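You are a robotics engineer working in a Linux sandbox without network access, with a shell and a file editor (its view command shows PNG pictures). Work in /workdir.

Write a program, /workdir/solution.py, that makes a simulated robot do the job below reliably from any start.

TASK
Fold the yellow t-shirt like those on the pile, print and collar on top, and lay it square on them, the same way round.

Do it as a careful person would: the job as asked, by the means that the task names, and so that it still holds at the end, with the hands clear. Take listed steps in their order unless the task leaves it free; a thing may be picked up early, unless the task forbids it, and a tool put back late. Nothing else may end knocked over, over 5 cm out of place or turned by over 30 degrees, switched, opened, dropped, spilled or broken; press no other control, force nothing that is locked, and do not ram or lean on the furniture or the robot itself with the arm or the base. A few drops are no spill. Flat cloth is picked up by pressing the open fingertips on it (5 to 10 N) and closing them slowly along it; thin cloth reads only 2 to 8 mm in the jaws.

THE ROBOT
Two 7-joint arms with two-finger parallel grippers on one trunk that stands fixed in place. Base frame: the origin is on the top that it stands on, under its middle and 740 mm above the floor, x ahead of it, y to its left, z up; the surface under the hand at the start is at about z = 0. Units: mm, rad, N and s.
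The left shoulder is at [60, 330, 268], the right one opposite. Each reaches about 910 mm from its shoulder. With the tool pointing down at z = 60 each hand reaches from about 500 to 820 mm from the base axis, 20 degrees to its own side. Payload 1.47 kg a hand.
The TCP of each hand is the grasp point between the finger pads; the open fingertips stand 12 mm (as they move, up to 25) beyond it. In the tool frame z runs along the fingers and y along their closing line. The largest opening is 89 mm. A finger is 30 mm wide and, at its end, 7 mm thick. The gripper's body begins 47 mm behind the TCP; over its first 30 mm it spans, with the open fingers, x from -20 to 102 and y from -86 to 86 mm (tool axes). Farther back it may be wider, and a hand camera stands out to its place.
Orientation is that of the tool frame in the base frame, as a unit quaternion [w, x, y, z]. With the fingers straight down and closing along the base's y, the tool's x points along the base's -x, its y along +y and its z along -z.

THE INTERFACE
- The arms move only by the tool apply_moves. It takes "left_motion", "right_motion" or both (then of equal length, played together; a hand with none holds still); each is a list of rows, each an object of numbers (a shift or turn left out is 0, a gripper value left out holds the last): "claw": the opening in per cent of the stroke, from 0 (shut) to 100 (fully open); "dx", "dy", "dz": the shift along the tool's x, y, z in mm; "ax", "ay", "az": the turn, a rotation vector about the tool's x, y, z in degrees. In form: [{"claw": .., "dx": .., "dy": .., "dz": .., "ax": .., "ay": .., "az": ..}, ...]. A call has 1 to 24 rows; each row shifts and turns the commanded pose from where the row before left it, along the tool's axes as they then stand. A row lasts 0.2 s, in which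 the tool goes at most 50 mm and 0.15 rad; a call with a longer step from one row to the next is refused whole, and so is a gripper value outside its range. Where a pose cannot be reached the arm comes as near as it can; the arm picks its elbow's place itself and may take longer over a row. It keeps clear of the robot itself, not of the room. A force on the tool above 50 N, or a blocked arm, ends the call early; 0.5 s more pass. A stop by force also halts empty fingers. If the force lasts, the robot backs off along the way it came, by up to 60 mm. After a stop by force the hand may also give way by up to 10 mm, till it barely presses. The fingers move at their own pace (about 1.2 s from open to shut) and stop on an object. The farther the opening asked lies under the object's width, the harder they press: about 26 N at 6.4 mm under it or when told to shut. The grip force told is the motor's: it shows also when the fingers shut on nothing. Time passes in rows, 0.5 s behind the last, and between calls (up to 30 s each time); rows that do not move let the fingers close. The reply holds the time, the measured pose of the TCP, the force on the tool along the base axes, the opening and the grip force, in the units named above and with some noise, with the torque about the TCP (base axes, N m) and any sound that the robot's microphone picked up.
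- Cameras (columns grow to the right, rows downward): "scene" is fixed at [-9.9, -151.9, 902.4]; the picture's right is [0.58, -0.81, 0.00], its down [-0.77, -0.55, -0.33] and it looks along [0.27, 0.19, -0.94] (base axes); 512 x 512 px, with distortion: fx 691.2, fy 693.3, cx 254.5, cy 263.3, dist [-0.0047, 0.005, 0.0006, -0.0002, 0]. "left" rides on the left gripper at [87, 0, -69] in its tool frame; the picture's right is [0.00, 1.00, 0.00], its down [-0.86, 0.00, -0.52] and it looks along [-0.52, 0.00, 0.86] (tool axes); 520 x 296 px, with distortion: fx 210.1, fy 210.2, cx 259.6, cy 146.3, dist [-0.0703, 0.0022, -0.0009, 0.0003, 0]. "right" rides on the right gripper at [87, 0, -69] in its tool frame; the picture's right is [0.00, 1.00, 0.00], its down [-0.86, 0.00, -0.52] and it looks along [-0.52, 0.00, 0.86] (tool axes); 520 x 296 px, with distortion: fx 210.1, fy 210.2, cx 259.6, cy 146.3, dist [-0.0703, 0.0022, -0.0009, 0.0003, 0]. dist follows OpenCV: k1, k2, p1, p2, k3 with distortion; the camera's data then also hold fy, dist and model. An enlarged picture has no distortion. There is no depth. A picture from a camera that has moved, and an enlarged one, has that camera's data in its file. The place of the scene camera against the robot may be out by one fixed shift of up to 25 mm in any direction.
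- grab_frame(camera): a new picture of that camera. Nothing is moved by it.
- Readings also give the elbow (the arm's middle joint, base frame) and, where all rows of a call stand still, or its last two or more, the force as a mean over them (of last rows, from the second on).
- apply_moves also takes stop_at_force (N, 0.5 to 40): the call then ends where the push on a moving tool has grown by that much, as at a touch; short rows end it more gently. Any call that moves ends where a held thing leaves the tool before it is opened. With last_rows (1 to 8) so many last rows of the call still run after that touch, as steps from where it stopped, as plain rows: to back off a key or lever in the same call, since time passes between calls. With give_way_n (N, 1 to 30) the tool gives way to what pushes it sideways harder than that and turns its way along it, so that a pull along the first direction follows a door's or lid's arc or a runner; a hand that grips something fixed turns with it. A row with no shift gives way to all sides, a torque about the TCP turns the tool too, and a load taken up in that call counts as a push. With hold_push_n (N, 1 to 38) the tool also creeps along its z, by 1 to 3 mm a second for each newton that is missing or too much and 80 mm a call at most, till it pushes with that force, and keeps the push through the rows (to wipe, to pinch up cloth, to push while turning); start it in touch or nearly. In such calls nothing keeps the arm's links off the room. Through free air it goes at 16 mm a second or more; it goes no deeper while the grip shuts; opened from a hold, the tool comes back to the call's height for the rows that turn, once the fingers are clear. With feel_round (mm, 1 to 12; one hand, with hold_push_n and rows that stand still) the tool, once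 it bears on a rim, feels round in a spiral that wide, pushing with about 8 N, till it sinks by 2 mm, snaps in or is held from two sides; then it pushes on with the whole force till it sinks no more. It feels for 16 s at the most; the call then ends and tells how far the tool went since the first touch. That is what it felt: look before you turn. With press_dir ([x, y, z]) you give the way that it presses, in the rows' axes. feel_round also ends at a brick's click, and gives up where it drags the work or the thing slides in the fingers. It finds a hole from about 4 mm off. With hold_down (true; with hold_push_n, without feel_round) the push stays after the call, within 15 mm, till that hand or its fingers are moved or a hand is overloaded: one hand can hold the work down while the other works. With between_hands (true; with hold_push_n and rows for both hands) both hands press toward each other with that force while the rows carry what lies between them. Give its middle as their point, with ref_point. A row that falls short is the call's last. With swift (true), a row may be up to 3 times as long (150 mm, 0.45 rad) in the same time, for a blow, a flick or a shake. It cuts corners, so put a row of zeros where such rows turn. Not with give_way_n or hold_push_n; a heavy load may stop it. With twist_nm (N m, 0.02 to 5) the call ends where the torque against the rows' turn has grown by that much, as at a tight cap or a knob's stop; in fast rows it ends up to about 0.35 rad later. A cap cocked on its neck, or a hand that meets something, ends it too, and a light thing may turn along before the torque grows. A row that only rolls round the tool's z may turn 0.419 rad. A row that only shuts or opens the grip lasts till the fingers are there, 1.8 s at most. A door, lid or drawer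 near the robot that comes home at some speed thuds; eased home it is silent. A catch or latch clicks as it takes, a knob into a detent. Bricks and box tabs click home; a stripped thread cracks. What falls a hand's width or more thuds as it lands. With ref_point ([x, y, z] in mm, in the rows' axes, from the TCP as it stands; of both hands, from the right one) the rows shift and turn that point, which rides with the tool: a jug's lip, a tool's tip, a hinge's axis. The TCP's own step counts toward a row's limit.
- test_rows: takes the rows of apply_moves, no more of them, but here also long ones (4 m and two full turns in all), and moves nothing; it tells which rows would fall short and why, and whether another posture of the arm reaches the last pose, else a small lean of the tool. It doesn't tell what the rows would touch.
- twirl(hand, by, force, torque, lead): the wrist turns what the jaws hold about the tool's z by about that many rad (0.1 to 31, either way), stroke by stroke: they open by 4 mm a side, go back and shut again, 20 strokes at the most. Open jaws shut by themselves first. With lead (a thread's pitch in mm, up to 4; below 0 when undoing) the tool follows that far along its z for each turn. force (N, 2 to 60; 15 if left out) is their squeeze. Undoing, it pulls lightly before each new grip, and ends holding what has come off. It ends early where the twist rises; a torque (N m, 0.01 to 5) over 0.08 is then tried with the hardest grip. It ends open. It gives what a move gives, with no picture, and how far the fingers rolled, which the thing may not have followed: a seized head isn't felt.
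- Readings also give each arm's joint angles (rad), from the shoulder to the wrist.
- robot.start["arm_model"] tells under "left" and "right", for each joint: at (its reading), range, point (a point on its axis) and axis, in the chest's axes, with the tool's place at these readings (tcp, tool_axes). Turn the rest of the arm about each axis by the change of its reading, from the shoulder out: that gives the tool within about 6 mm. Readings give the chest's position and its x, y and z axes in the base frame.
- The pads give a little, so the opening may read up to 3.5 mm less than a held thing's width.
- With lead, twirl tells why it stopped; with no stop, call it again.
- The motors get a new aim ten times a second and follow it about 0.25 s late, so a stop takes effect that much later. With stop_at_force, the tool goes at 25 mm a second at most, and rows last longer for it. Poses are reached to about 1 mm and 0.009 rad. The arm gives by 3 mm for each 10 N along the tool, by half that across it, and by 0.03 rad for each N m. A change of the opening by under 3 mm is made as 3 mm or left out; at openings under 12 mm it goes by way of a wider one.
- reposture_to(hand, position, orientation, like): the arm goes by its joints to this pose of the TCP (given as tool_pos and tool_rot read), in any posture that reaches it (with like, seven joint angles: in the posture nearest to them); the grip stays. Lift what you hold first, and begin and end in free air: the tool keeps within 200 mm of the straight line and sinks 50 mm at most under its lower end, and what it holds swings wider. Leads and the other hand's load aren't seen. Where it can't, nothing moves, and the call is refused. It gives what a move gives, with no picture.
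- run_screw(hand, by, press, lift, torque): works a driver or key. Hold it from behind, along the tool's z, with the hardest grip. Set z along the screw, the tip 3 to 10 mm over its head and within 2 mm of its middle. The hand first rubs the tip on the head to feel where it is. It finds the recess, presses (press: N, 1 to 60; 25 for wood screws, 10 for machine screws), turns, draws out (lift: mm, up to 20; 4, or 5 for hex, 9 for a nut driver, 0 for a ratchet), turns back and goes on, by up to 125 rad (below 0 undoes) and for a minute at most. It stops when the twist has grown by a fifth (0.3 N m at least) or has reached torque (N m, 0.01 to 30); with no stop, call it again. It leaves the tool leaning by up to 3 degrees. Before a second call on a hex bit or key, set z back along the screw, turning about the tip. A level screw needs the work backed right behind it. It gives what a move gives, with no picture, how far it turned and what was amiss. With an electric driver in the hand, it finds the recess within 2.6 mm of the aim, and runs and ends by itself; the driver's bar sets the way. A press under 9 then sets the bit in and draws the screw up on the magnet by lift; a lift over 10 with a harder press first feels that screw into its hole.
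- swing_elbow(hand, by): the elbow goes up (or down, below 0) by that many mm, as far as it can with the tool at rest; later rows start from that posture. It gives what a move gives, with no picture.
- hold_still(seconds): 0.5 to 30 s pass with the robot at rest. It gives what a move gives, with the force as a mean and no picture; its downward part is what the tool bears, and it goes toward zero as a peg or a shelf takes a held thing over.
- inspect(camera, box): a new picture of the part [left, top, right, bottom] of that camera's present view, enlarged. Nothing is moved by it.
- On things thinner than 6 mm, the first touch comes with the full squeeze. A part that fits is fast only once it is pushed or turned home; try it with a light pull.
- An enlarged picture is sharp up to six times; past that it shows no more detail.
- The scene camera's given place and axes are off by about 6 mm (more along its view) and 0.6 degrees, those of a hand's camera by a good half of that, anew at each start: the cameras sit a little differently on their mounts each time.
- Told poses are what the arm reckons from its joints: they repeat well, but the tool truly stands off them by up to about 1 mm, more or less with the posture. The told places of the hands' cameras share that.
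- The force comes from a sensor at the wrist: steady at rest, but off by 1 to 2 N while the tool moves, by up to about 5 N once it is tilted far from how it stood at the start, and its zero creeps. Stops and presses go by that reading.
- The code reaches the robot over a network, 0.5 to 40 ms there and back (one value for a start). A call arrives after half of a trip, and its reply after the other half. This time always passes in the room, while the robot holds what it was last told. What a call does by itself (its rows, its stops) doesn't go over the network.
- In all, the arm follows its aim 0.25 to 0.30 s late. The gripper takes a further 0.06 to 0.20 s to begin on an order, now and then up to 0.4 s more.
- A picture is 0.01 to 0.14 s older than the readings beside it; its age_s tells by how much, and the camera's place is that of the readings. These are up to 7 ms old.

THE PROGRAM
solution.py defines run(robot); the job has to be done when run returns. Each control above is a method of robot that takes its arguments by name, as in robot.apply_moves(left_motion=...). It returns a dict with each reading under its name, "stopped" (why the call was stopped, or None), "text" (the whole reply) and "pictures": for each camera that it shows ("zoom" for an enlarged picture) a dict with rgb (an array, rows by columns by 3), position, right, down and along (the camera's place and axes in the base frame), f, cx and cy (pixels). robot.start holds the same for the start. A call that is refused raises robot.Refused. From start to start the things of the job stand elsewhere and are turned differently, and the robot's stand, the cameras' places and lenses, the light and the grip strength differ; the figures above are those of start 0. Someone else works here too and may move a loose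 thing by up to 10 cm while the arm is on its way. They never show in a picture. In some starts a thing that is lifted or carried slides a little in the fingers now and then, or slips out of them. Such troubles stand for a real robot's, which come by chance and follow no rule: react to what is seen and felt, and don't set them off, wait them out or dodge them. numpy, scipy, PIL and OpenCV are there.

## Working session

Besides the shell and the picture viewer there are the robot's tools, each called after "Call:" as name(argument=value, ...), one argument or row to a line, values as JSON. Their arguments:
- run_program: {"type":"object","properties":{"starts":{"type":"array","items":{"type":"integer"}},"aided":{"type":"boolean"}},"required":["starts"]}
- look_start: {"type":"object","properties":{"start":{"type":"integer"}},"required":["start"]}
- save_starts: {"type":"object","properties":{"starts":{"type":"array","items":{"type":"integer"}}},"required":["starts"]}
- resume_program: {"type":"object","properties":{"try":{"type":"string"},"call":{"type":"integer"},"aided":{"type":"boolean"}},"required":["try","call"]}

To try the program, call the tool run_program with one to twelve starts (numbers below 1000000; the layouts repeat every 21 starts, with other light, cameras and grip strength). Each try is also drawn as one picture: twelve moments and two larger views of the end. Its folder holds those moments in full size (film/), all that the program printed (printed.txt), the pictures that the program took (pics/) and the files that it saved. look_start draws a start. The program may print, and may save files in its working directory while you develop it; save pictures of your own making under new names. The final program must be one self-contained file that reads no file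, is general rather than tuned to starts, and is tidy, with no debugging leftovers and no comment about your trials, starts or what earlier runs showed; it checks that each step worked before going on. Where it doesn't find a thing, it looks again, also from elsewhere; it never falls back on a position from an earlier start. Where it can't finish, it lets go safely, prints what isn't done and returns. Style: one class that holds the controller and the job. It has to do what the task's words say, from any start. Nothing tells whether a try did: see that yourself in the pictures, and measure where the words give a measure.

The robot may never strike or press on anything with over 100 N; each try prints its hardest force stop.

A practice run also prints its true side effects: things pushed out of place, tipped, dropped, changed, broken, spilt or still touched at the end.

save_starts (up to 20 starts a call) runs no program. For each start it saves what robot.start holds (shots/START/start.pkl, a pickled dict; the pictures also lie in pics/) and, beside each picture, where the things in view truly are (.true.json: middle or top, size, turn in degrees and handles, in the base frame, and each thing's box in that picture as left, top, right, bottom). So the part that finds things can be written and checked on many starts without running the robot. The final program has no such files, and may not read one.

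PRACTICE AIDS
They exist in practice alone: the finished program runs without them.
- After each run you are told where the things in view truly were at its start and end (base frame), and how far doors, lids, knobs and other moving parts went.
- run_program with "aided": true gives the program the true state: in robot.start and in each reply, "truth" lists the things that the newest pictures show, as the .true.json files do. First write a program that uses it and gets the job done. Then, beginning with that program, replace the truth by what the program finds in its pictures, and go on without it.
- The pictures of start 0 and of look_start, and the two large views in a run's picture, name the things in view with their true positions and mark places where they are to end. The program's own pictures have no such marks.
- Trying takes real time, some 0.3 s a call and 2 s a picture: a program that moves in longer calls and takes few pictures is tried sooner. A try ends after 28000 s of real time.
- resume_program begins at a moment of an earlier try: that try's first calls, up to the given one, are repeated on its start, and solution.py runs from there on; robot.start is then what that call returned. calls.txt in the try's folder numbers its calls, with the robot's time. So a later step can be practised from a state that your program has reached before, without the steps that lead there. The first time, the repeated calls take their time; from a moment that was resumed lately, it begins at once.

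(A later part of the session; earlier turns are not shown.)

```bash
cd /workdir; cat src/5_see.py
```

```text
    # ---------------------------------------------------------------------- seeing

    @staticmethod
    def project(picture, points):
        offset = points - np.array(picture["position"])
        depth = np.maximum(offset @ picture["along"], 1.0)
        x, y = offset @ picture["right"] / depth, offset @ picture["down"] / depth
        if "dist" in picture:
            square = np.minimum(x * x + y * y, 3.0)
            gain = 1 + picture["dist"][0] * square + picture["dist"][1] * square ** 2
            x, y = x * gain, y * gain
        return np.stack([picture["cx"] + picture["f"] * x, picture["cy"] + picture.get("fy", picture["f"]) * y], -1)

    def colours(self, view, z):
        """Masks on the table's grid, for things at height z: yellow cloth, blue print, table.

        Of the pictures in a view, a later one counts wherever it shows the place.
        """
        flat = np.zeros(GRID + (3,), np.float32)
        for picture in view:
            pixels = self.project(picture, np.dstack([self.cells, np.full(GRID, z)])).astype(np.float32)
            shown = ((pixels > 1) & (pixels < np.array(picture["rgb"].shape[1::-1]) - 2)).all(-1)
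            flat[shown] = cv2.remap(cv2.GaussianBlur(picture["rgb"], (0, 0), 0.7), pixels, None, cv2.INTER_LINEAR)[shown]
        red, green, blue = np.moveaxis(flat, -1, 0)
        yellow = (green > 1.6 * blue) & (red > 0.9 * green) & (red < 1.7 * green) & (red > 40)
        printed = (blue > 1.25 * green) & (red > 0.72 * green) & (blue > 45)
        table = (green > 1.22 * red) & (blue > 1.1 * red) & (blue < 1.35 * green) & (green > 35)
        x, y = np.moveaxis(self.cells, -1, 0)
        inside = (x < self.far + 20) & (y > self.ends[0] - 20) & (y < self.ends[1] + 20)
        return yellow & inside, ndimage.binary_opening(printed & inside), table

    @staticmethod
    def blobs(mask, least):
        """The connected parts of a mask with at least that area, the largest first."""
        labels, _ = ndimage.label(mask)
        areas = np.bincount(labels.ravel())[1:] * CELL ** 2
        return [labels == index + 1 for index in np.argsort(-areas) if areas[index] >= least]

    @staticmethod
    def solid(yellow, printed):
        mask = ndimage.binary_closing(yellow | printed, iterations=2)
        return ndimage.binary_opening(ndimage.binary_fill_holes(mask), iterations=1)

    def picture(self, hand, box=None):
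        """A picture from a hand's camera, or a part of it enlarged, with the camera's calibrated place."""
        if box is None:
            picture = self.robot.grab_frame(camera=hand)["pictures"][hand]
        else:
            picture = self.robot.inspect(camera=hand, box=box)["pictures"]["zoom"]
        axes = np.array([picture["right"], picture["down"], picture["along"]])
        shift, turn = self.mounts.get(hand, np.zeros((2, 3))) @ axes
        right, down, along = Rotation.from_rotvec(turn).apply(axes)
        return dict(picture, position=picture["position"] + shift, right=right, down=down, along=along)

    def snap(self, hand, target):
        """A view from a hand's camera: its whole picture, and the part round a target enlarged."""
        wide = self.picture(hand)
        size = np.array(wide["rgb"].shape[1::-1])
        corner = np.clip(self.project(wide, target) - 0.3 * size, 0, 0.4 * size)
        return [wide, self.picture(hand, np.r_[corner, corner + 0.6 * size].astype(int).tolist())]

    def viewpoint(self, hand, eye, yaw=0.0, pitch=-12.0):
        """The cost and the pose with which a hand's camera stands at a place, turned about as asked."""
        poses = np.array([[0, 0, 0, turn, pitch - more, 0] for turn in YAWS for more in (0, 6, 12)], float)
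        poses[:, :3] = eye - tool_frame(poses)[1] @ EYE
        costs = 10 * self.lone_strain(hand, poses, self.pile, 15.0)
        costs += abs(poses[:, 3] - yaw) / 30 + (pitch - poses[:, 4]) / 12
        return costs.min(), poses[costs.argmin()]

    def look(self, target, ahead, height):
        """Brings a hand's camera over a target, or somewhat ahead of it. Returns the hand and its view."""
        choices = {hand: self.viewpoint(hand, above(target + [ahead, 0, 0], height)) for hand in HANDS}
        hand = min(HANDS, key=lambda hand: choices[hand][0] - 3 * (hand in self.mounts) - SIDE[hand] * target[1] / 300)
        self.hover({hand: [choices[hand][1]]}, 100)
        return hand, self.snap(hand, target)

    def calibrate(self, hand, mark):
        """Finds how a camera sits on its hand from several sights of a print. Returns the print's height, or None."""
        self.mounts.pop(hand, None)
        outward = heading(mark[:2] - SHOULDER[hand][:2])
        spreads = np.array([2.0, 3.0, 3.0, 4.0, 0.005, 0.005, 0.005])
        rows, sides = [np.eye(9)[2:] / spreads[:, None]], [np.eye(7)[0] * PILE_HEIGHT / spreads]
        for aside, z, yaw, pitch in SIGHTS:
            eye = above(mark[:2] + aside * SIDE[hand] * unit(outward + 90), z)
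            cost, pose = self.viewpoint(hand, eye, outward / 2 + yaw, pitch)
            if cost > 9:
                continue
            with suppress(Mishap):
                self.hover({hand: [pose]}, 100)
            view = self.snap(hand, mark)
            seen = self.print_centre(view, mark[2], mark[:2])
            if seen is not None and length(seen - mark[:2]) < 50:
                axes = np.array([view[0]["right"], view[0]["down"], view[0]["along"]])
                ray = above(seen, mark[2]) - view[0]["position"]
                square = np.eye(3) - np.outer(ray, ray) / (ray @ ray)
                rows.append(square @ np.hstack([np.eye(3), -axes.T, np.cross(ray, axes).T]))
                sides.append(square @ view[0]["position"])
        fit, misfit = np.linalg.lstsq(np.vstack(rows), np.concatenate(sides), rcond=None)[:2]
        self.note("calibrated", hand, len(rows) - 1, fit[:6], np.degrees(fit[6:]) * 10, misfit)
        if len(rows) < 4 or misfit.sum() > 150:
            return None
        self.mounts[hand] = fit[3:].reshape(2, 3)
        return fit[2]

    def survey(self):
        """Measures the table with both cameras. Returns where prints and yellow things lie."""
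        for hand in sorted(HANDS, key=lambda hand: -SIDE[hand] * self.aim[hand][1]):
            self.travel(hand, np.array([450.0, 220.0 * SIDE[hand], 460.0, 0.0, -20.0, 0.0]))
        self.set_claws(HANDS, 0)
        views = [[self.picture(hand)] for hand in HANDS]
        table = np.logical_or(*[self.colours(view, 0.0)[2] for view in views])
        table = self.cells[self.blobs(ndimage.binary_opening(table, iterations=3), 0)[0]]
        self.ends = tuple(np.percentile(table[:, 1], [0.1, 99.9]))
        self.far = np.median([table[abs(table[:, 1] - y) < 20, 0].max() for y in np.arange(-300, 301, 50)])
        prints, things = [], []
        for view in views:
            yellow, printed, _ = self.colours(view, 45.0)
            prints += [self.cells[blob] for blob in self.blobs(ndimage.binary_closing(printed, iterations=4), 1200)]
            things += [self.cells[blob] for blob in self.blobs(self.solid(yellow, printed), 9000)]
        return [[points.mean(0) for points in sorted(found, key=len, reverse=True)] for found in (prints, things)]

    def print_centre(self, view, z, near):
        """The middle of the round print that lies nearest to a place, also if a part of it is hidden."""
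        printed = ndimage.binary_closing(self.colours(view, z)[1], iterations=3)
        centres = []
        for blob in self.blobs(ndimage.binary_fill_holes(printed), 4000):
            middle, circle = self.cells[blob].mean(0), cv2.minEnclosingCircle(self.cells[blob].astype(np.float32))[0]
            centres.append(middle if length(middle - circle) < 2.5 else np.array(circle))
        return min(centres, key=lambda centre: length(centre - near), default=None)

    def fit_pile(self, view, top, mark):
        """The folded shirt whose print has its middle at a mark, or None."""
        mask = self.solid(*self.colours(view, top)[:2]) & (length(self.cells - mark) < 230)
        cores = [self.cells[blob] for blob in self.blobs(ndimage.binary_opening(mask, iterations=8), 20000)]
        if not cores:
            return None
        core = min(cores, key=lambda points: length(points - mark).min())
        centre, size, angle = cv2.minAreaRect(core.astype(np.float32))
        collar = max(angle + np.arange(0, 360, 90), key=lambda turn: unit(turn) @ (centre - mark))
        lie = Lie(np.array(centre), unit(collar))
        points = local(lie, self.cells[mask])
        points = points[(abs(points) < abs(local(lie, core)).max(0) + 14).all(1)]
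        low, high = np.percentile(points, [0.1, 99.9], axis=0)
        if len(points) * CELL ** 2 < 0.82 * np.prod(high - low) or not 150 < min(size) < max(size) < 290:
            return None
        middle = (low + high) / 2
        return Pile(placed(lie, *middle), wrap(collar), *(high - low + CELL), top, local(lie, mark) - middle)

    def measure_pile(self, near, top=None):
        """Looks at the pile from straight above, or returns None. A camera is calibrated at its first sight of it."""
        pile = None
        for _ in range(4):
            hand, view = self.look(above(near, top or PILE_HEIGHT), 0, 470.0)
            mark = self.print_centre(view, top or PILE_HEIGHT, near)
            if mark is None:
                return None
            if top is None or (hand not in self.mounts and not self.stacked):
                top = self.calibrate(hand, above(mark, top or PILE_HEIGHT)) or top
                continue
            pile = self.fit_pile(view, top, mark)
            if pile is None and self.pile and length(mark - near) < 170:
                return self.pile._replace(centre=mark - placed(pile_lie(self.pile), *self.pile.mark) + self.pile.centre)
            if pile is None or length(pile.centre - near) < 70:
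                break
            near = pile.centre
        return pile

    def find_pile(self):
        """Finds the pile and the shirt anywhere on the table."""
        for _ in range(2):
            prints, things = self.survey()
            for near in prints[:3] + things[:3]:
                pile = self.measure_pile(near)
                if pile is not None:
                    self.pile = pile
                    self.spot = next((thing for thing in things if pile_distance(pile, thing) > 60), self.spot)
                    return
        raise Mishap("the pile is not in sight")

    def check_pile(self):
        """Sees where the pile now stands, by the print and the heading of its top shirt."""
        seen = self.measure_pile(self.pile.centre, self.pile.top)
        if seen is None:
            self.find_pile()
            return
        pile = self.pile._replace(centre=placed(pile_lie(seen), *seen.mark), collar=seen.collar - self.pile.skew + seen.skew)
        self.pile = pile._replace(centre=placed(pile_lie(pile), *np.negative(pile.mark)))

    def cloth_in(self, view, z=5.0):
        """The loose shirt in a view, or None."""
        yellow, printed, _ = self.colours(view, z)
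        eye = np.array(view[0]["position"])
        corners = pile_corners(self.pile, 12)
        corners = np.vstack([corners, eye[:2] + (corners - eye[:2]) * (eye[2] - z) / (eye[2] - self.pile.top)])
        hidden = np.zeros(GRID, np.uint8)
        cv2.fillConvexPoly(hidden, cv2.convexHull(((corners - ORIGIN) / CELL)[:, ::-1].astype(np.int32)), 1)
        found = self.blobs(self.solid(yellow, printed) & (hidden == 0), 12000)
        if not found:
            return None
        contours, _ = cv2.findContours(found[0].astype(np.uint8), cv2.RETR_EXTERNAL, cv2.CHAIN_APPROX_NONE)
        outline = ORIGIN + CELL * max(contours, key=len)[:, 0, ::-1]
        return Cloth(self.cells[found[0]], outline, self.cells[printed & found[0]])

    def see_shirt(self):
        """Looks at the shirt from above, searching for it if need be, and sees that the pile is in its place."""
        for attempt in range(5):
            over = above([self.middle_line(), np.clip(self.spot[1], -520, 520)], 0)
            view = self.look(over, 90, 590.0)[1]
            expected = placed(pile_lie(self.pile), *self.pile.mark)
            mark = self.print_centre(view, self.pile.top, expected)
            if not attempt and mark is not None and 40 < length(mark - expected) < 130:
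                self.check_pile()
            cloth = self.cloth_in(view)
            if cloth is None:
                self.find_pile()
                continue
            self.spot = (cloth.outline.min(0) + cloth.outline.max(0)) / 2
            if abs(self.spot[1] - over[1]) < 130 or attempt > 2:
                return cloth
        raise Mishap("the shirt is not in sight")

    def see_closely(self, place):
        """Looks at a folded shirt from right above a place on it."""
        return self.cloth_in(self.look(above(place, 10), 0, 400.0)[1], 10.0) or self.see_shirt()

    # ---------------------------------------------------------------------- shapes

    def in_reach(self, points):
        """Those of the points that lie on the table and clear of the robot's trunk."""
        return points[(points[:, 0] > NEAREST) & (points[:, 0] < self.far - 6)]

    def nip(self, cloth, tip, reach=36.0):
        """Where to pinch a corner of the cloth, and the closing line across it."""
        points = self.in_reach(cloth.points)
        reach += 1.5 * self.deeper()
        distances = length(points - tip)
        place = points[distances < distances.min() + reach].mean(0)
        inward = points[distances < distances.min() + 2 * reach].mean(0) - place
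        return place, heading(inward) + 90

    @staticmethod
    def far_ends(cloth):
        """The two points of the outline that lie farthest apart, the left one first."""
        hull = cv2.convexHull(cloth.outline.astype(np.float32))[:, 0].astype(float)
        distances = length(hull[:, None] - hull)
        return sorted(hull[list(np.unravel_index(distances.argmax(), distances.shape))], key=lambda end: -end[1])

    def find_hem(self, cloth):
        """The hem's right and left corner, seen toward the collar, if the hem lies free."""
        corners = cv2.approxPolyDP(cloth.outline.astype(np.float32), 4.0, True)[:, 0].astype(float)
        best, least = None, 0.16
        for right, left in product(corners, repeat=2):
            if not 0.6 < length(left - right) / SHIRT_WIDTH < 1.08:
                continue
            lie = self.hem_lie([right, left])
            along, aside = local(lie, cloth.points).T
            low, high = self.edges(lie, cloth, 30, 60)
            if along.min() < -20 or not 0.86 < (high - low) / SHIRT_WIDTH < 1.05:
                continue
            if len(cloth.printed) * CELL ** 2 > 2500 and (abs(local(lie, cloth.printed).mean(0) - [265, 0]) > 70).any():
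                continue
            inside = (along > -6) & (abs(aside - (low + high) / 2) < (high - low) / 2 + 4 + 0.15 * along)
            stray = np.sum((along < 150) & ~inside) / 150
            unfilled = [max(1 - np.sum(inside & (along > 0) & (along < depth)) * CELL ** 2 / (depth * (high - low)), 0)
                        for depth in (40, 150)]
            misfit = 3 * stray * CELL ** 2 / (high - low) + 0.5 * unfilled[0] + unfilled[1] + np.mean(along < -3)
            if misfit < least:
                best, least = [placed(lie, 0, low), placed(lie, 0, high)], misfit
        return best

    @staticmethod
    def edges(lie, cloth, start, end):
        """The right and the left edge of the cloth between two distances from the hem."""
        along, aside = local(lie, cloth.points).T
        band = aside[(along >= start) & (along < end)]
        return np.array([band.min(), band.max()]) if len(band) else np.zeros(2)

    @staticmethod
    def top_edge(lie, cloth, asides):
        along, aside = local(lie, cloth.points).T
        return np.array([along[abs(aside - at) < 3].max(initial=-50) for at in asides])

    @staticmethod
    def hem_lie(hem):
        return Lie(np.mean(hem, axis=0), -across(direction(hem[1] - hem[0])))

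    def spread_lie(self, cloth, hem):
        """The middle line of a shirt that lies spread from hem to collar, else None."""
        lie = self.hem_lie(hem)
        sides = np.array([self.edges(lie, cloth, start, start + 20) for start in range(20, 200, 20)])
        slope, offset = np.polyfit(np.arange(30, 200, 20), sides.mean(1), 1)
        guess = offset + slope * 300
        top = self.top_edge(lie, cloth, guess + np.arange(-150, 151, 3))
        lopsided = [np.std(top[at:at + 35] - top[at:at - 35:-1]) for at in range(35, 66)]
        neck = guess + 3 * (np.argmin(lopsided) - 15)
        origin = placed(lie, 0, offset)
        lie = Lie(origin, direction(placed(lie, SHIRT_LENGTH, (2 * neck + guess) / 3) - origin))
        top = self.top_edge(lie, cloth, [-115, -55, 55, 115]) / SHIRT_LENGTH
        halves = np.array([self.edges(lie, cloth, start, start + 20) for start in range(20, 340, 20)]) * [-1, 1]
        if (top > [0.87, 0.95, 0.95, 0.87]).all() and top.max() < 1.06 and halves.min() > 0.41 * SHIRT_WIDTH:
            return lie
        return None
```

```bash
cd /workdir; sed -n 1,330p src/6_job.py
```

```text
    # ------------------------------------------------------------ room on the table

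    def pile_side(self, pile=None):
        return 1 if (pile or self.pile).centre[1] > 0 else -1

    def room(self, pile):
        """How far the free part of the table reaches toward the pile's side."""
        return np.min(self.pile_side(pile) * pile_corners(pile)[:, 1]) - 50

    def middle_line(self):
        return min(360.0, self.far - 185)

    def trail_line(self):
        return min(390.0, self.far - 160)

    def room_needed(self):
        return np.interp(self.middle_line(), [275, 350], [170, 135])

    @staticmethod
    def room_wished(pile):
        """If the pile's collar points away, the farther hand takes the farther corner, which should then lie nearer."""
        return SHIRT_LENGTH / 2 + 48 * (abs(pile.collar) < 60)

    def work_centre(self, pile=None):
        """The middle of the place where the shirt is folded."""
        pile = pile or self.pile
        end = min(self.room(pile), self.room_wished(pile))
        return np.array([self.middle_line(), self.pile_side(pile) * (end - SHIRT_LENGTH / 2)])

    def wide_centre(self, reach):
        """The y about which the shirt may reach that far to either side."""
        return self.pile_side() * min(self.room(self.pile) - reach, 0)

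    # ------------------------------------------------------------------- spreading

    def trails(self):
        """The two courses on which one hand draws the hanging shirt out across the table."""
        side = self.pile_side()
        inner = min(self.room(self.pile) - 20, 320)
        outer = max(inner - 640, -430, side * self.ends[side < 0] + 130)
        line = np.array([[self.trail_line(), side * y] for y in np.linspace(inner, outer, 4)])
        return [list(zip(places, (540, 360, 180, 25))) for places in (line, line[::-1])]

    def trail(self, cloth, tip):
        """Lifts the shirt by one corner and draws it out, so that its lowest corner trails."""
        place, jaws = self.nip(cloth, tip)
        choices = []
        for hand in sorted(HANDS, key=lambda hand: length(SHOULDER[hand][:2] - place)):
            for course in sorted(self.trails(), key=lambda course: -SIDE[hand] * course[0][0][1]):
                course = [(place, 130), ((place + course[0][0]) / 2, 400), *course]
                points = [{hand: Way(above(*point), bias=0.4)} for point in course]
                choices.append([self.approach({hand: (place, jaws)}), points, self.leaving(points[-1])])
        grasp, draw, retreat = self.best_plan(choices, self.pile)
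        self.pinch(grasp, 50)
        self.glide(draw)
        end = self.aim[next(iter(draw))][:2]
        self.release(retreat)
        self.spot = end + 230 * direction(next(iter(draw.values()))[-3, :2] - end)
        return end

    def stretch(self, most):
        """Draws the hands apart until the cloth between them is taut. Returns how far each went."""
        before = {hand: self.aim[hand].copy() for hand in HANDS}
        outward = direction((before["left"] - before["right"]) * [1, 1, 0, 0, 0, 0])
        self.glide({hand: [before[hand] + SIDE[hand] * most * outward] for hand in HANDS}, 10, stop_at_force=2.5)
        return length((self.aim["left"] - self.aim["right"])[:2]) / 2 - length((before["left"] - before["right"])[:2]) / 2

    def spread(self, cloth, tips, outward=False):
        """Lifts the shirt by two corners, pulls it taut and lays it down. Returns where the hands let go.

        They lay it coming back, or going outward, which takes a deep table.
        """
        nips = [self.nip(cloth, tip) for tip in tips]
        centre, span = (nips[0][0] + nips[1][0]) / 2, length(nips[0][0] - nips[1][0])
        outer = min(self.far - 65, 520.0)
        start, end = (outer - 270, outer) if outward else (outer, max(outer - 295, 200.0))
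        y, wide = self.wide_centre(245), max(span, 480.0)
        choices = []
        for spots in (dict(zip(HANDS, nips)), dict(zip(HANDS, nips[::-1]))):
            line = 90 + wrap(heading(spots["left"][0] - spots["right"][0]) - 90)
            jaws = [spots[hand][1] - line for hand in HANDS]
            lift, *lay = [self.pair(np.array([x, y]), z, 90, width, jaws, 0.02, bias=0.4) for x, z, width in (
                (350, 380, span - 10), (350, 380, wide), (start, 350, wide), (start, 300, wide),
                (0.4 * start + 0.6 * end, 140, wide), (end, 22, wide))]
            if abs(line - 90) < 112:
                choices.append([self.approach(spots), [self.pair(centre, 120, line, span - 10, jaws), lift],
                                lay, self.leaving(lay[-1], (10 * np.sign(end - start), 0))])
        grasp, lift, lay, retreat = self.best_plan(choices, self.pile)
        self.pinch(grasp)
        self.glide(lift)
        self.stretch(max(490 - span, 30) / 2)
        slack = (wide - (self.aim["left"][1] - self.aim["right"][1])) / 2 + 3
        shifts = {hand: (0, -SIDE[hand] * slack) for hand in HANDS}
        self.glide(self.shifted(lay, shifts), 38)
        held = [self.aim[hand][:2] for hand in HANDS]
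        self.release(self.shifted(retreat, shifts))
        self.spot = np.array([(start + end) / 2, y])
        return held

    def laying(self, cloth, hem):
        """The ways to lift the shirt by its hem and lay it print down across the table."""
        lie = self.hem_lie(hem)
        asides = np.array([-1, 1]) * (length(hem[1] - hem[0]) / 2 - 24 - self.deeper())
        alongs = np.clip(-self.top_edge(Lie(lie.origin, -lie.axis), cloth, -asides), -15, 25) + 8 + self.deeper()
        places = [placed(lie, *pick) for pick in zip(alongs, asides)]
        centre, span = np.mean(places, axis=0), length(places[1] - places[0]) - 2
        goal = Lie(self.work_centre(), np.array([0.0, self.pile_side()]))
        flip, choices = 180 * self.faces_up(cloth, hem), []
        for order in (1, -1):
            line = 90 + wrap(heading(order * across(lie.axis)) - 90)
            last = 90 + wrap(heading(order * across(goal.axis)) + flip - 90, 359)
            if abs(line - 90) > 115 or abs(line - last) > 130:
                continue
            spots = {hand: (place, line + 90) for hand, place in zip(HANDS, places[::-order])}
            crest = np.clip(centre + 170 * lie.axis, [330, -200], [420, 200])
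            lift = [self.pair(centre + 45 * lie.axis, 120, line, span, firm=0.3),
                    self.pair((centre + 45 * lie.axis + crest) / 2, 330, line, span, firm=0.3)]
            turn = self.wheel((crest, placed(goal, SHIRT_LENGTH / 2 + 30, 0)), 455, (line, last), span)
            lay = [self.pair(placed(goal, SHIRT_LENGTH / 2 - back, 0), z, last, span, firm=0.3)
                   for back, z in ((-30, 425), (-10, 390), (175, 225), (305, 90), (370, 35))]
            lay.append(self.pair(placed(goal, 18 - SHIRT_LENGTH / 2, 0), 19, last, span, firm=0.5,
                                 lean=0.3 * goal.axis, bias=3.0))
            choices.append([self.approach(spots), lift + turn[:1], turn[1:], lay, self.leaving(lay[-1], -40 * goal.axis, 0)])
        return choices

    def lay_out(self, cloth, hem):
        """Lays the shirt out by its hem. Returns False if the arms cannot turn it as needed."""
        try:
            grasp, lift, turn, lay, retreat = self.best_plan(self.laying(cloth, hem), self.pile)
        except Mishap:
            return False
        self.pinch(grasp, 40, self.hem_lie(hem).axis)
        self.glide(lift, 40)
        self.glide(turn, 30)
        self.settle(1.5)
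        self.glide(lay, 34)
        self.release(retreat, 35)
        self.spot = self.work_centre()
        return True

    @staticmethod
    def next_tips(cloth, held):
        """The corner that trailed when the shirt was last laid down, and the held end that is farther from it."""
        normal = across(held[0] - held[1])
        free = cloth.outline[(cloth.outline @ normal * np.sign((cloth.points.mean(0) - held[0]) @ normal)).argmax()]
        end = max(held, key=lambda place: length(place - free))
        distances = length(cloth.outline - end)
        near = cloth.outline[distances < distances.min() + 70]
        return [free, near[(near @ direction(end - cloth.points.mean(0))).argmax()]]

    def sleeve_tips(self, cloth, hem):
        """The tips of both sleeves, of a shirt whose hem lies free."""
        points = local(self.hem_lie(hem), cloth.outline)
        return [cloth.outline[(points @ [0.4, 0.92 * side]).argmax()] for side in (-1, 1)]

    def faces_up(self, cloth, hem):
        """Whether the shirt's front is up, also if its shoulders are flopped over.

        A short shirt shows its print at the fold if it lies front down, and hides it if it lies front up.
        """
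        lie = self.hem_lie(hem)
        top = self.top_edge(lie, cloth, [0])[0]
        if len(cloth.printed) * CELL ** 2 > 40:
            return local(lie, cloth.printed)[:, 0].min() < top - 35
        return top < 0.713 * SHIRT_LENGTH

    def by_hem(self, cloth, hem, moves):
        """Lays the shirt out by its free hem, or else smooths it by the sleeves. Returns the move, if it made one."""
        whole = local(self.hem_lie(hem), cloth.points)[:, 0].max() > 0.96 * SHIRT_LENGTH
        taut = length(hem[0] - hem[1]) > 0.86 * SHIRT_WIDTH
        repeated = moves[-1 - whole:] == ["lay"] * (1 + whole)
        if taut and not repeated and self.lay_out(cloth, hem):
            return "lay"
        if moves.count("sleeves") > 1:
            return None
        self.spread(cloth, self.sleeve_tips(cloth, hem))
        return "sleeves"

    def flatten(self):
        """Works on the shirt until it lies spread and print down. Returns the cloth and its lie.

        Trailing brings two far corners out. Spread by these, then by the next two, the shirt shows its hem.
        """
        moves, held = [], []
        while self.now["t"] < PATIENCE:
            cloth = self.make_room()
            trailed = set(moves) <= {"trail"}
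            hem = None if moves and trailed else self.find_hem(cloth)
            lie = hem and self.spread_lie(cloth, hem)
            if lie and self.lies_ready(lie) and not self.faces_up(cloth, hem):
                return cloth, lie
            ends, move = self.far_ends(cloth), None
            try:
                if hem:
                    move = self.by_hem(cloth, hem, moves)
                elif moves[-1:] == ["ends"]:
                    move, held = "corners", self.spread(cloth, self.next_tips(cloth, held))
                elif trailed and length(ends[0] - ends[1]) > 475 - 35 * min(len(moves), 4):
                    move, held = "ends", self.spread(cloth, ends, outward=self.far > 545)
                if move is None:
                    origin = held[0] if moves and trailed else cloth.points.mean(0)
                    held = [self.trail(cloth, cloth.outline[length(cloth.outline - origin).argmax()])]
                    move, moves = "trail", moves if trailed else []
                moves.append(move)
            except Mishap as mishap:
                self.note(mishap)
                if not isinstance(mishap, Miss) or self.misses > 3:
                    self.recover()
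                    moves = ["mishap"]
        raise Mishap("the shirt would not lie flat")

    def lies_ready(self, lie):
        middle = placed(lie, SHIRT_LENGTH / 2, 0)
        return lie.axis[1] * self.pile_side() > 0.96 and (abs(middle - self.work_centre()) < [35, 60]).all()

    def note(self, *words):
        pass

    # --------------------------------------------------------------------- folding

    def crease_seen(self, hand, lie, side, along):
        """How far off the middle the crease lies beside a hand that holds a flap, or None."""
        yellow, _, table = self.colours([self.picture(hand)], 8.0)
        edge = self.cells[ndimage.binary_opening(yellow) & ndimage.binary_dilation(table, iterations=3)]
        points = local(lie, edge) * [1, side]
        points = points[(abs(points[:, 0] - along) < 35) & (points[:, 1] > 55) & (points[:, 1] < 150)]
        return np.median(points[:, 1]) + 2 if len(points) > 15 else None

    def turning(self, starts, ways, inward, top=22.0, tilt=0.0):
        """The stages that pinch a flap at starts {hand: place} and turn it over by ways {hand: distance}."""
        jaws = heading(inward)
        arc = [{hand: Way(above(start + share * ways[hand] * inward, rise * ways[hand] + z), jaws, 0.5,
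                          -lean * inward, 3.0) for hand, start in starts.items()}
               for share, rise, z, lean in ((0.15, 0.26, 5, 0.1), (0.5, 0.42, 12, 0.2), (0.87, 0.2, top - 4, 0.3),
                                            (1, 0, top, 0.3))]
        spots = {hand: (start, jaws) for hand, start in starts.items()}
        return [self.approach(spots, 0.0, tilt * inward), arc, self.leaving(arc[-1], 45 * inward, 0)]

    def flap(self, cloth, lie, side):
        """Where a hand is to pinch each part of one side that is not yet turned over, and its crease."""
        points = local(lie, self.in_reach(cloth.points)) * [1, side]
        corner = [0, (self.edges(lie, cloth, 30, 60) * side).max()]
        sleeve = points[points[:, 0] > 220]
        sleeve = sleeve[(sleeve @ [0.4, 0.92]).argmax()]
        return {hand: (self.nip(cloth, placed(lie, along, side * aside), 34)[0], self.pile.width / 2 + wider)
                for hand, (along, aside), wider in zip(HANDS[::-self.pile_side()], (corner, sleeve), (-4, 1))
                if aside > self.pile.width / 2 + 40}

    def fold_side(self, flap, lie, side):
        """Turns one side over onto the back, and draws it on until its crease lies right."""
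        inward = -side * across(lie.axis)
        starts = {hand: place - 6 * inward for hand, (place, _) in flap.items()}
        picks = {hand: local(lie, start + 17 * inward) * [1, side] for hand, start in starts.items()}
        ways = {hand: max(2 * (picks[hand][1] - crease) - SIDE_BEND - 20, 35) + 17 for hand, (_, crease) in flap.items()}
        grasp, turn, retreat = self.best_plan([self.turning(starts, ways, inward)], self.pile)
        self.pinch(grasp, 40, inward)
        self.glide(turn, 25)
        shifts = {}
        for hand, (_, crease) in flap.items():
            seen = self.crease_seen(hand, lie, side, np.clip(picks[hand][0] + 20, 50, 350))
            shifts[hand] = inward * (20 if seen is None else np.clip(2 * (seen - crease), -10, 60))
            self.note("crease", hand, picks[hand], seen, crease)
        self.glide(self.shifted({hand: path[-1:] for hand, path in turn.items()}, shifts), 15)
        self.release(self.shifted(retreat, shifts), 35)

    def tuck(self, lie, along, side, tip):
        """Takes the tip of a sleeve that sticks out over the strip's edge, and lays it farther in."""
        jaws, choices = heading(lie.axis), []
        for hand in sorted(HANDS, key=lambda hand: length(SHOULDER[hand][:2] - placed(lie, along, 0))):
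            arc = [{hand: Way(above(placed(lie, along, side * (tip - way)), z), jaws, 0.5)}
                   for way, z in ((12, 40), (50, 55), (85, 36))]
            spot = placed(lie, along, side * (tip - 5))
            choices.append([self.approach({hand: (spot, jaws)}, 11.0), arc, self.leaving(arc[-1], rise=25)])
        grasp, arc, retreat = self.best_plan(choices, self.pile)
        self.hover(grasp, 60)
        self.glide(grasp, 30)
        self.set_claws(grasp, 0)
        self.holding = set(grasp)
        with suppress(Mishap):
            self.glide(arc, 20)
        self.release(retreat, 35)

    def strip_lie(self, cloth, lie):
        """The middle line of the strip, and its edges row by row."""
        for _ in range(2):
            sides = np.array([self.edges(lie, cloth, row - 5, row + 5) for row in ROWS])
            first, second = (np.median(half.mean(1)) for half in np.array_split(sides, 2))
            start, end = (placed(lie, half.mean(), aside) for half, aside in zip(np.array_split(ROWS, 2), (first, second)))
            lie = Lie(start, direction(end - start))
            lie = Lie(placed(lie, np.percentile(local(lie, cloth.points)[:, 0], 1) - 4, 0), lie.axis)
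        return lie, np.array([self.edges(lie, cloth, row - 5, row + 5) for row in ROWS]) * [-1, 1]

    def fold_sides(self, cloth, lie):
        """Folds the spread shirt into a strip as wide as the pile. Returns the cloth and its lie."""
        first = 1 if across(lie.axis)[0] > 0 else -1
        for side in (first, -first):
            for _ in range(3):
                flap = self.flap(cloth, lie, side)
                if not flap:
                    break
                with suppress(Miss):
                    self.fold_side(flap, lie, side)
                cloth = self.see_shirt()
        return self.tidy(cloth, lie)

    def tidy(self, cloth, lie):
        """Turns in what sticks out of the strip, and checks its shape."""
        for attempt in range(3):
            lie, halves = self.strip_lie(cloth, lie)
            self.note("strip", *halves[::3].T.round())
            beyond = np.minimum(halves - ndimage.grey_opening(halves, (9, 1)), halves - self.pile.width / 2)
            row, column = np.unravel_index(beyond.argmax(), halves.shape)
            if beyond.max() < 8 or ROWS[row] < SHIRT_LENGTH / 2 or attempt == 2:
                break
            self.tuck(lie, ROWS[row], 2 * column - 1, halves[row, column])
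            cloth = self.see_shirt()
        widths = np.percentile(halves.sum(1), [25, 90]) - self.pile.width
        total = local(lie, cloth.points)[:, 0].max()
        self.note("strip widths", widths, "length", total, "neck", self.neck(cloth, lie))
        if widths[0] < -24 or widths[1] > 24 or abs(total - SHIRT_LENGTH) > 25 or abs(self.neck(cloth, lie)) > 20:
            raise Mishap("the sides did not fold evenly")
        return cloth, lie

    def neck(self, cloth, lie):
        """How far aside the middle between the collar's two corners lies."""
        points = local(lie, cloth.points)
        corners = []
        for side in (-1, 1):
            heights = points @ [1, 0.15 * side] - 100 * (side * points[:, 1] < 10)
            corners.append(points[heights > heights.max() - 4, 1].mean())
```

```bash
cd /workdir; sed -n 331,650p src/6_job.py
```

```text
        return np.mean(corners)

    def halve(self, cloth, lie):
        """Turns the shoulders over onto the hem."""
        neck = self.neck(cloth, lie)
        low, high = self.edges(lie, cloth, SHIRT_LENGTH - 70, SHIRT_LENGTH - 45)
        asides = neck + np.array([-1, 1]) * np.clip(min(high - neck, neck - low) - 14, 62, 74)
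        alongs = self.top_edge(lie, cloth, asides) - 12 - self.deeper()
        starts = [placed(lie, *pick) for pick in zip(alongs, asides)]
        ways = 2 * alongs - alongs.mean() - 24
        self.note("halve", alongs, asides)
        choices = [self.turning(dict(zip(HANDS, starts[::order])), dict(zip(HANDS, ways[::order])),
                                -lie.axis, 24, 0.2) for order in (1, -1)]
        grasp, turn, retreat = self.best_plan(choices, self.pile)
        self.pinch(grasp, 46, -lie.axis, 5.0)
        self.glide(turn, 28)
        self.release(retreat, 35)
        self.spot = placed(lie, SHIRT_LENGTH / 4, 0)

    def packet_in(self, cloth, lie):
        """The halved shirt, with its middle line from the fold toward the collar; checks its shape."""
        for _ in range(2):
            start, end = np.percentile(local(lie, cloth.points)[:, 0], [0.5, 99.9])
            if abs(end - start - self.pile.length) > 40:
                raise Mishap("the halved shirt has the wrong length")
            lie = Lie(placed(lie, start, 0), lie.axis)
            rows = np.arange(20, end - start - 40, 10)
            sides = np.array([self.edges(lie, cloth, row - 5, row + 5) for row in rows])
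            slope, middle = np.polyfit(rows - rows.mean(), sides.mean(1), 1)
            asides = middle + np.arange(-65, 66, 10)
            tilt, fold = np.polyfit(asides - middle, -self.top_edge(Lie(lie.origin, -lie.axis), cloth, -asides), 1)
            axis = unit(heading(lie.axis) + np.degrees(slope - tilt) / 2)
            lie = Lie(placed(lie, rows.mean(), middle) - (rows.mean() - fold) * axis, axis)
        size = np.array([end - start, np.percentile(np.diff(sides), 80)]) - [self.pile.length, self.pile.width]
        mark = local(lie, cloth.printed).mean(0) if len(cloth.printed) * CELL ** 2 > 3000 else None
        self.note("packet", size, "crooked", np.degrees(slope + tilt), "print", mark, "neck", self.neck(cloth, lie))
        if mark is None or abs(mark[1]) > 20 or not ((size > [-16, -16]) & (size < [28, 26])).all():
            raise Mishap("the halved shirt is not neat")
        total = local(lie, cloth.points)[:, 0].max()
        low, high = self.edges(lie, cloth, total - 65, total - 40)
        asides = (low + high) / 2 + np.array([-1, 1]) * min((high - low) / 2 - 21, 67)
        along = self.top_edge(lie, cloth, np.r_[asides, asides + [-10, 10]]).max() - 19
        self.note("picks", along, asides, total)
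        return Packet(lie, np.array([[along, aside] for aside in asides]), total, mark[0])

    def stacking(self, packet, pile):
        """The stages that lift the packet by its open end and lay it on a pile."""
        lie, picks, total, _ = packet
        last = 90 + wrap(pile.collar, 180)
        order = 1 if abs(wrap(last - pile.collar - 90)) < 90 else -1
        line = 90 + wrap(heading(order * across(lie.axis)) - 90)
        line = line if abs(line - last) < 180 else line - 360 * np.sign(line - last)
        spots = {hand: (placed(lie, *pick), line + 90) for hand, pick in zip(HANDS, picks[::-order])}
        along, aside = np.mean(picks, axis=0)
        centre, span = placed(lie, along, aside), np.ptp(picks[:, 1]) + 2
        target = Lie(placed(pile_lie(pile), 7 - total / 2, aside), unit(pile.collar))
        hang = along - 27
        lift = [self.pair(centre - 40 * lie.axis, 90, line, span, firm=0.2)]
        lift += self.wheel((centre - 90 * lie.axis, placed(target, -15, 0)), pile.top + hang + 60, (line, last), span)
        lay = [self.pair(placed(target, share * hang, 0), pile.top + rise * hang + 26, last, span,
                         firm=max(0.2, share / 2), lean=-lean * target.axis, bias=2)
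               for share, rise, lean in ((-0.08, 0.88, 0), (0.3, 0.68, 0.1), (0.7, 0.36, 0.3), (1, 0, 0.5))]
        return [self.approach(spots, 0.0, -0.38 * lie.axis), lift[:1], lift[1:], lay, self.leaving(lay[-1], 60 * target.axis, 0)]

    def stack(self, packet):
        """Takes the packet through all its layers beside the collar, and lays it on the pile."""
        grasp, peel, lift, lay, retreat = self.best_plan([self.stacking(packet, self.pile)], self.pile)
        self.pinch(grasp, 64, -packet.lie.axis, 10.0)
        self.glide(peel, 25)
        self.stacked = True
        self.glide(lift, 30)
        self.settle(1.0)
        self.glide(lay, 20)
        self.release(retreat, 45)

    def lies_square(self, packet):
        """Whether the packet covers the pile, with its print in the middle and nothing sticking out; it then joins the pile."""
        pile, lie = self.pile, pile_lie(self.pile)
        view = self.look(above(pile.centre, pile.top), 0, 470.0)[1]
        mark = self.print_centre(view, pile.top + 28, pile.centre)
        if mark is None:
            return False
        mask = self.blobs(self.solid(*self.colours(view, pile.top + 20)[:2]), 0)[0]
        points = local(lie, self.cells[mask])
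        beyond = np.array([-points.min(0), points.max(0)]) - [pile.length / 2, pile.width / 2]
        along, aside = local(lie, mark)
        short = pile.length / 2 - np.array([packet.mark - along, packet.length - packet.mark + along])
        self.note("square", beyond.ravel(), "short", short, "print off", local(lie, mark) - pile.mark)
        seen = self.fit_pile(view, pile.top + 28, mark)
        if seen is None or (beyond > [[22, 18], [26, 18]]).any() or (short > [18, 15]).any() or abs(aside) > 16:
            return False
        self.pile = laden(pile)._replace(mark=local(lie, mark), skew=wrap(seen.collar - pile.collar))
        return True

    def take_away(self, places, z, courses):
        """Pinches the shirt at the first of some places that gives a hold, and sets it down elsewhere."""
        for place in places:
            hands = sorted(HANDS, key=lambda hand: length(SHOULDER[hand][:2] - (place + courses[0][0][0]) / 2))
            choices = [[self.approach({hand: (place, jaws)}, z)] for hand in hands for jaws in (90, 0)]
            with suppress(Mishap):
                self.pinch(self.best_plan(choices, None)[0], 50)
                self.set_down(courses)
                break
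        self.recover()
        self.stacked = False

    # ------------------------------------------------------------ sliding the pile

    @staticmethod
    def slid(pile, cells):
        """The pile when it is moved by whole steps along its length and its width."""
        steps = PUSH_STEP * np.asarray(cells)
        return pile._replace(centre=pile.centre + steps @ [unit(pile.collar), unit(pile.collar + 90)])

    def pushes(self, pile, cloth=None):
        """The ways to push squarely on a side of the pile, each with the steps from here at which it works."""
        cells = np.array(list(product(range(-26, 27), repeat=2)))
        x, y = self.slid(pile, cells).centre.T
        moved = self.slid(pile, cells[:, None])
        gaps = (pile_distance(moved, COLUMNS[:, :2]) - COLUMNS[:, 2]).min(-1)
        free = (gaps >= min(gaps[len(cells) // 2] - 1, 10)) & (x > 170) & (x <= max(self.far - 115, pile.centre[0]))
        free &= (y > self.ends[0] + 150) & (y < self.ends[1] - 150)
        if cloth:
            gaps = pile_distance(moved, cloth.outline[::4]).min(-1)
            free &= gaps >= min(gaps[len(cells) // 2] - 1, 25)
        cells, ways = cells[free], []
        for kind in sorted(set(product(HANDS, range(4), STANCES)) - self.barred):
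            hand, face, (back, lean, aside, cost) = kind
            step, yaw = unit(90 * face).round().astype(int), pile.collar + 90 * face
            touch = placed(Lie(pile.centre, unit(yaw)), -(pile.length, pile.width)[face % 2] / 2 - 9, aside)
            pose = np.array([*touch, 15 * np.sin(np.radians(lean)) - 9, yaw + 180 * back, lean * (2 * back - 1), 0])
            strain = 0.0
            for start, rise in ((cells - step, 120), (cells - step, 0), (cells, 0)):
                poses = pose + rise * UP + np.pad(self.slid(pile, start).centre - pile.centre, ((0, 0), (0, 4)))
                moved = None if back else self.slid(pile, cells[:, None])
                strain = np.maximum(strain, self.lone_strain(hand, self.outward(hand, poses), moved))
            ways.append(Push(hand, pose, step, cost, set(map(tuple, cells[strain < FAIR].tolist())), kind))
        return ways

    @staticmethod
    def outward(hand, poses):
        """The same poses, with their yaws counted from the way in which the arm reaches out."""
        reach = heading(poses[..., :2] - SHOULDER[hand][:2])
        return poses + np.multiply.outer(reach + wrap(poses[..., 3] - reach) - poses[..., 3], YAW)

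    @staticmethod
    def routes(pushes, starts, sense):
        """The places that pushes lead to (sense 1) or come from (-1), each with its cost and the first push."""
        found, queue = {}, sorted((cost, cell, ()) for cell, cost in starts.items())
        while queue:
            cost, cell, first = heappop(queue)
            if cell in found:
                continue
            found[cell] = cost, first
            for index, push in enumerate(pushes):
                (along, aside), count, there = (sense * push.step).tolist(), 0, cell
                while there in push.works:
                    if there not in found:
                        heappush(queue, (cost + 1 + push.cost + count / 25, there, first or (index, count)))
                    there, count = (there[0] + along, there[1] + aside), count + 1
        return found

    def shove(self, push, count):
        """Pushes the pile by its lowest shirt with both open fingers, and sees where it went."""
        forward = np.r_[(self.slid(self.pile, push.step).centre - self.pile.centre) / PUSH_STEP, 0, 0, 0, 0]
        hand, touch = push.hand, self.outward(push.hand, push.pose)
        self.home = self.pile.centre if self.home is None else self.home
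        try:
            self.hover({hand: [touch - 25 * forward + 120 * UP]}, 100)
            self.glide({hand: [touch - 22 * forward]}, 30)
        except Mishap:
            self.barred.add(push.kind)
            self.glide({hand: [self.aim[hand] + max(110 - self.aim[hand][2], 0) * UP]})
            return
        with suppress(Mishap):
            self.glide({hand: [touch + count * PUSH_STEP * forward]}, 18, stop_at_force=25)
        end = self.aim[hand]
        for _ in range(2):
            with suppress(Mishap):
                self.glide({hand: [end - 18 * forward, end - 25 * forward + 130 * UP]}, 30)
                break
        self.pile = self.pile._replace(centre=self.pile.centre + (end - touch)[:2])
        self.check_pile()

    def homing(self, cell):
        """The cost of leaving the pile at a place."""
        home = self.pile.centre if self.home is None else self.home
        return (length(self.slid(self.pile, cell).centre - home) / 20) ** 2

    def hardship(self, pile, packet):
        """How strained both arms are in bringing a packet onto a pile; without one, the packet still to be folded."""
        if packet is None:
            picks = np.array([[pile.length - 15, aside] for aside in (-67, 67)])
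            packet = Packet(Lie(self.work_centre(pile), np.array([0, -self.pile_side(pile)])), picks, pile.length + 10)
        stages = self.stacking(packet, pile)
        whole = self.plan(stages, pile)
        if whole.strain > UTMOST:
            return np.inf
        grasp = self.plan(stages[:2], pile)
        return max(whole.strain * (whole.strain > grasp.strain + 0.05), (whole.cost - grasp.cost) / 90)

    def slide_pile(self, cloth, packet=None, worst=EASY):
        """Makes one push toward a place for the pile that is beside the work and within reach of both hands.

        Returns False if there is no such place from which it can also be pushed back.
        """
        pushes = self.pushes(self.pile, cloth)
        there = self.routes(pushes, {(0, 0): 0.0}, 1)
        homes = {cell: self.homing(cell) for cell in product(range(-26, 27), repeat=2) if self.homing(cell) < 3}
        back = self.routes(self.pushes(laden(self.pile)), homes, -1)
        options, tried = [], {}
        for cell in there.keys() & back.keys() - {(0, 0)}:
            moved = self.slid(self.pile, cell)
            off = length(moved.centre - [min(360.0, self.far - 135), 350 * self.pile_side(moved)])
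            if self.room(moved) >= self.room_needed() + 10 and off < 200:
                cramped = max(self.room_wished(moved) - self.room(moved), 0)
                options.append((there[cell][0] + back[cell][0] + off / 100 + cramped / 80, cell))
        for _, cell in sorted(options):
            if all(length(np.subtract(cell, other)) > 1.5 for other in tried):
                tried[cell] = self.hardship(self.slid(self.pile, cell), packet)
                if tried[cell] < EASY:
                    break
        if min(tried.values(), default=np.inf) >= worst:
            return False
        index, count = there[min(tried, key=tried.get)][1]
        self.shove(pushes[index], count)
        return True

    def make_room(self):
        """Slides the pile off the work place if it stands there. Returns the cloth as it then lies."""
        for _ in range(7):
            cloth = self.see_shirt()
            if self.room(self.pile) >= self.room_needed() - 10:
                return cloth
            if not self.slide_pile(cloth):
                aside = np.sign(self.pile.centre[1] - self.spot[1])
                goal = np.array([self.middle_line(), self.pile.centre[1] + 330 * aside])
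                self.take_away([self.spot], 0.0, [[(goal, 520), (goal, 70)]])
        raise Mishap("there is no room to fold")

    def bring_pile(self, cloth, packet):
        """Sees where the pile is, and slides it nearer if both hands cannot reach it."""
        self.check_pile()
        for _ in range(5):
            hardship = self.hardship(self.pile, packet)
            if hardship < FAIR or not self.slide_pile(cloth, packet, hardship - 0.15):
                return

    def return_pile(self):
        """Slides the pile back to where it stood."""
        for _ in range(6):
            if self.home is None or self.homing((0, 0)) < 1:
                return
            pushes = self.pushes(self.pile)
            there = self.routes(pushes, {(0, 0): 0.0}, 1)
            first = there[min(there, key=lambda cell: there[cell][0] + self.homing(cell))][1]
            if not first:
                break
            self.shove(pushes[first[0]], first[1])
        if length(self.home - self.pile.centre) > 42:
            raise Mishap("the pile is not back in its place")

    # --------------------------------------------------------------------- the job

    def fold(self):
        """Folds the shirt from however it lies. Returns the cloth and the packet."""
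        _, lie = self.fold_sides(*self.flatten())
        for _ in range(4):
            with suppress(Miss):
                self.halve(self.see_closely(placed(lie, SHIRT_LENGTH - 40, 0)), lie)
                break
        cloth = self.see_closely(placed(lie, SHIRT_LENGTH / 5, 0))
        return cloth, self.packet_in(cloth, Lie(lie.origin, -lie.axis))

    def fold_and_stack(self):
        """One go at the whole job. Raises Mishap unless the shirt ends square on the pile."""
        if self.stacked:
            places = [placed(pile_lie(self.pile), along, 0) for along in (40, -50, 0)]
            self.take_away(places, self.pile.top + 12, self.trails())
        cloth, packet = self.fold()
        self.bring_pile(cloth, packet)
        for _ in range(3):
            with suppress(Miss):
                self.stack(packet)
                break
            packet = self.packet_in(self.see_closely(placed(packet.lie, 0.6 * packet.length, 0)), packet.lie)
        if not (self.stacked and self.lies_square(packet)):
            raise Mishap("the shirt does not lie square on the pile")

    def run(self):
        undone = []
        for _ in range(ROUNDS):
            try:
                if self.pile is None:
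                    self.find_pile()
                self.fold_and_stack()
                undone = []
                break
            except Mishap as mishap:
                undone = [mishap]
                self.note("MISHAP", mishap)
                with suppress(Mishap):
                    self.recover()
        for step in (self.return_pile, self.rest):
            try:
                step()
            except Mishap as mishap:
                undone.append(mishap)
        print("Not done: " + "; ".join(map(str, undone)) if undone else "The shirt lies folded on the pile.")


def run(robot):
    ShirtFolder(robot).run()
```

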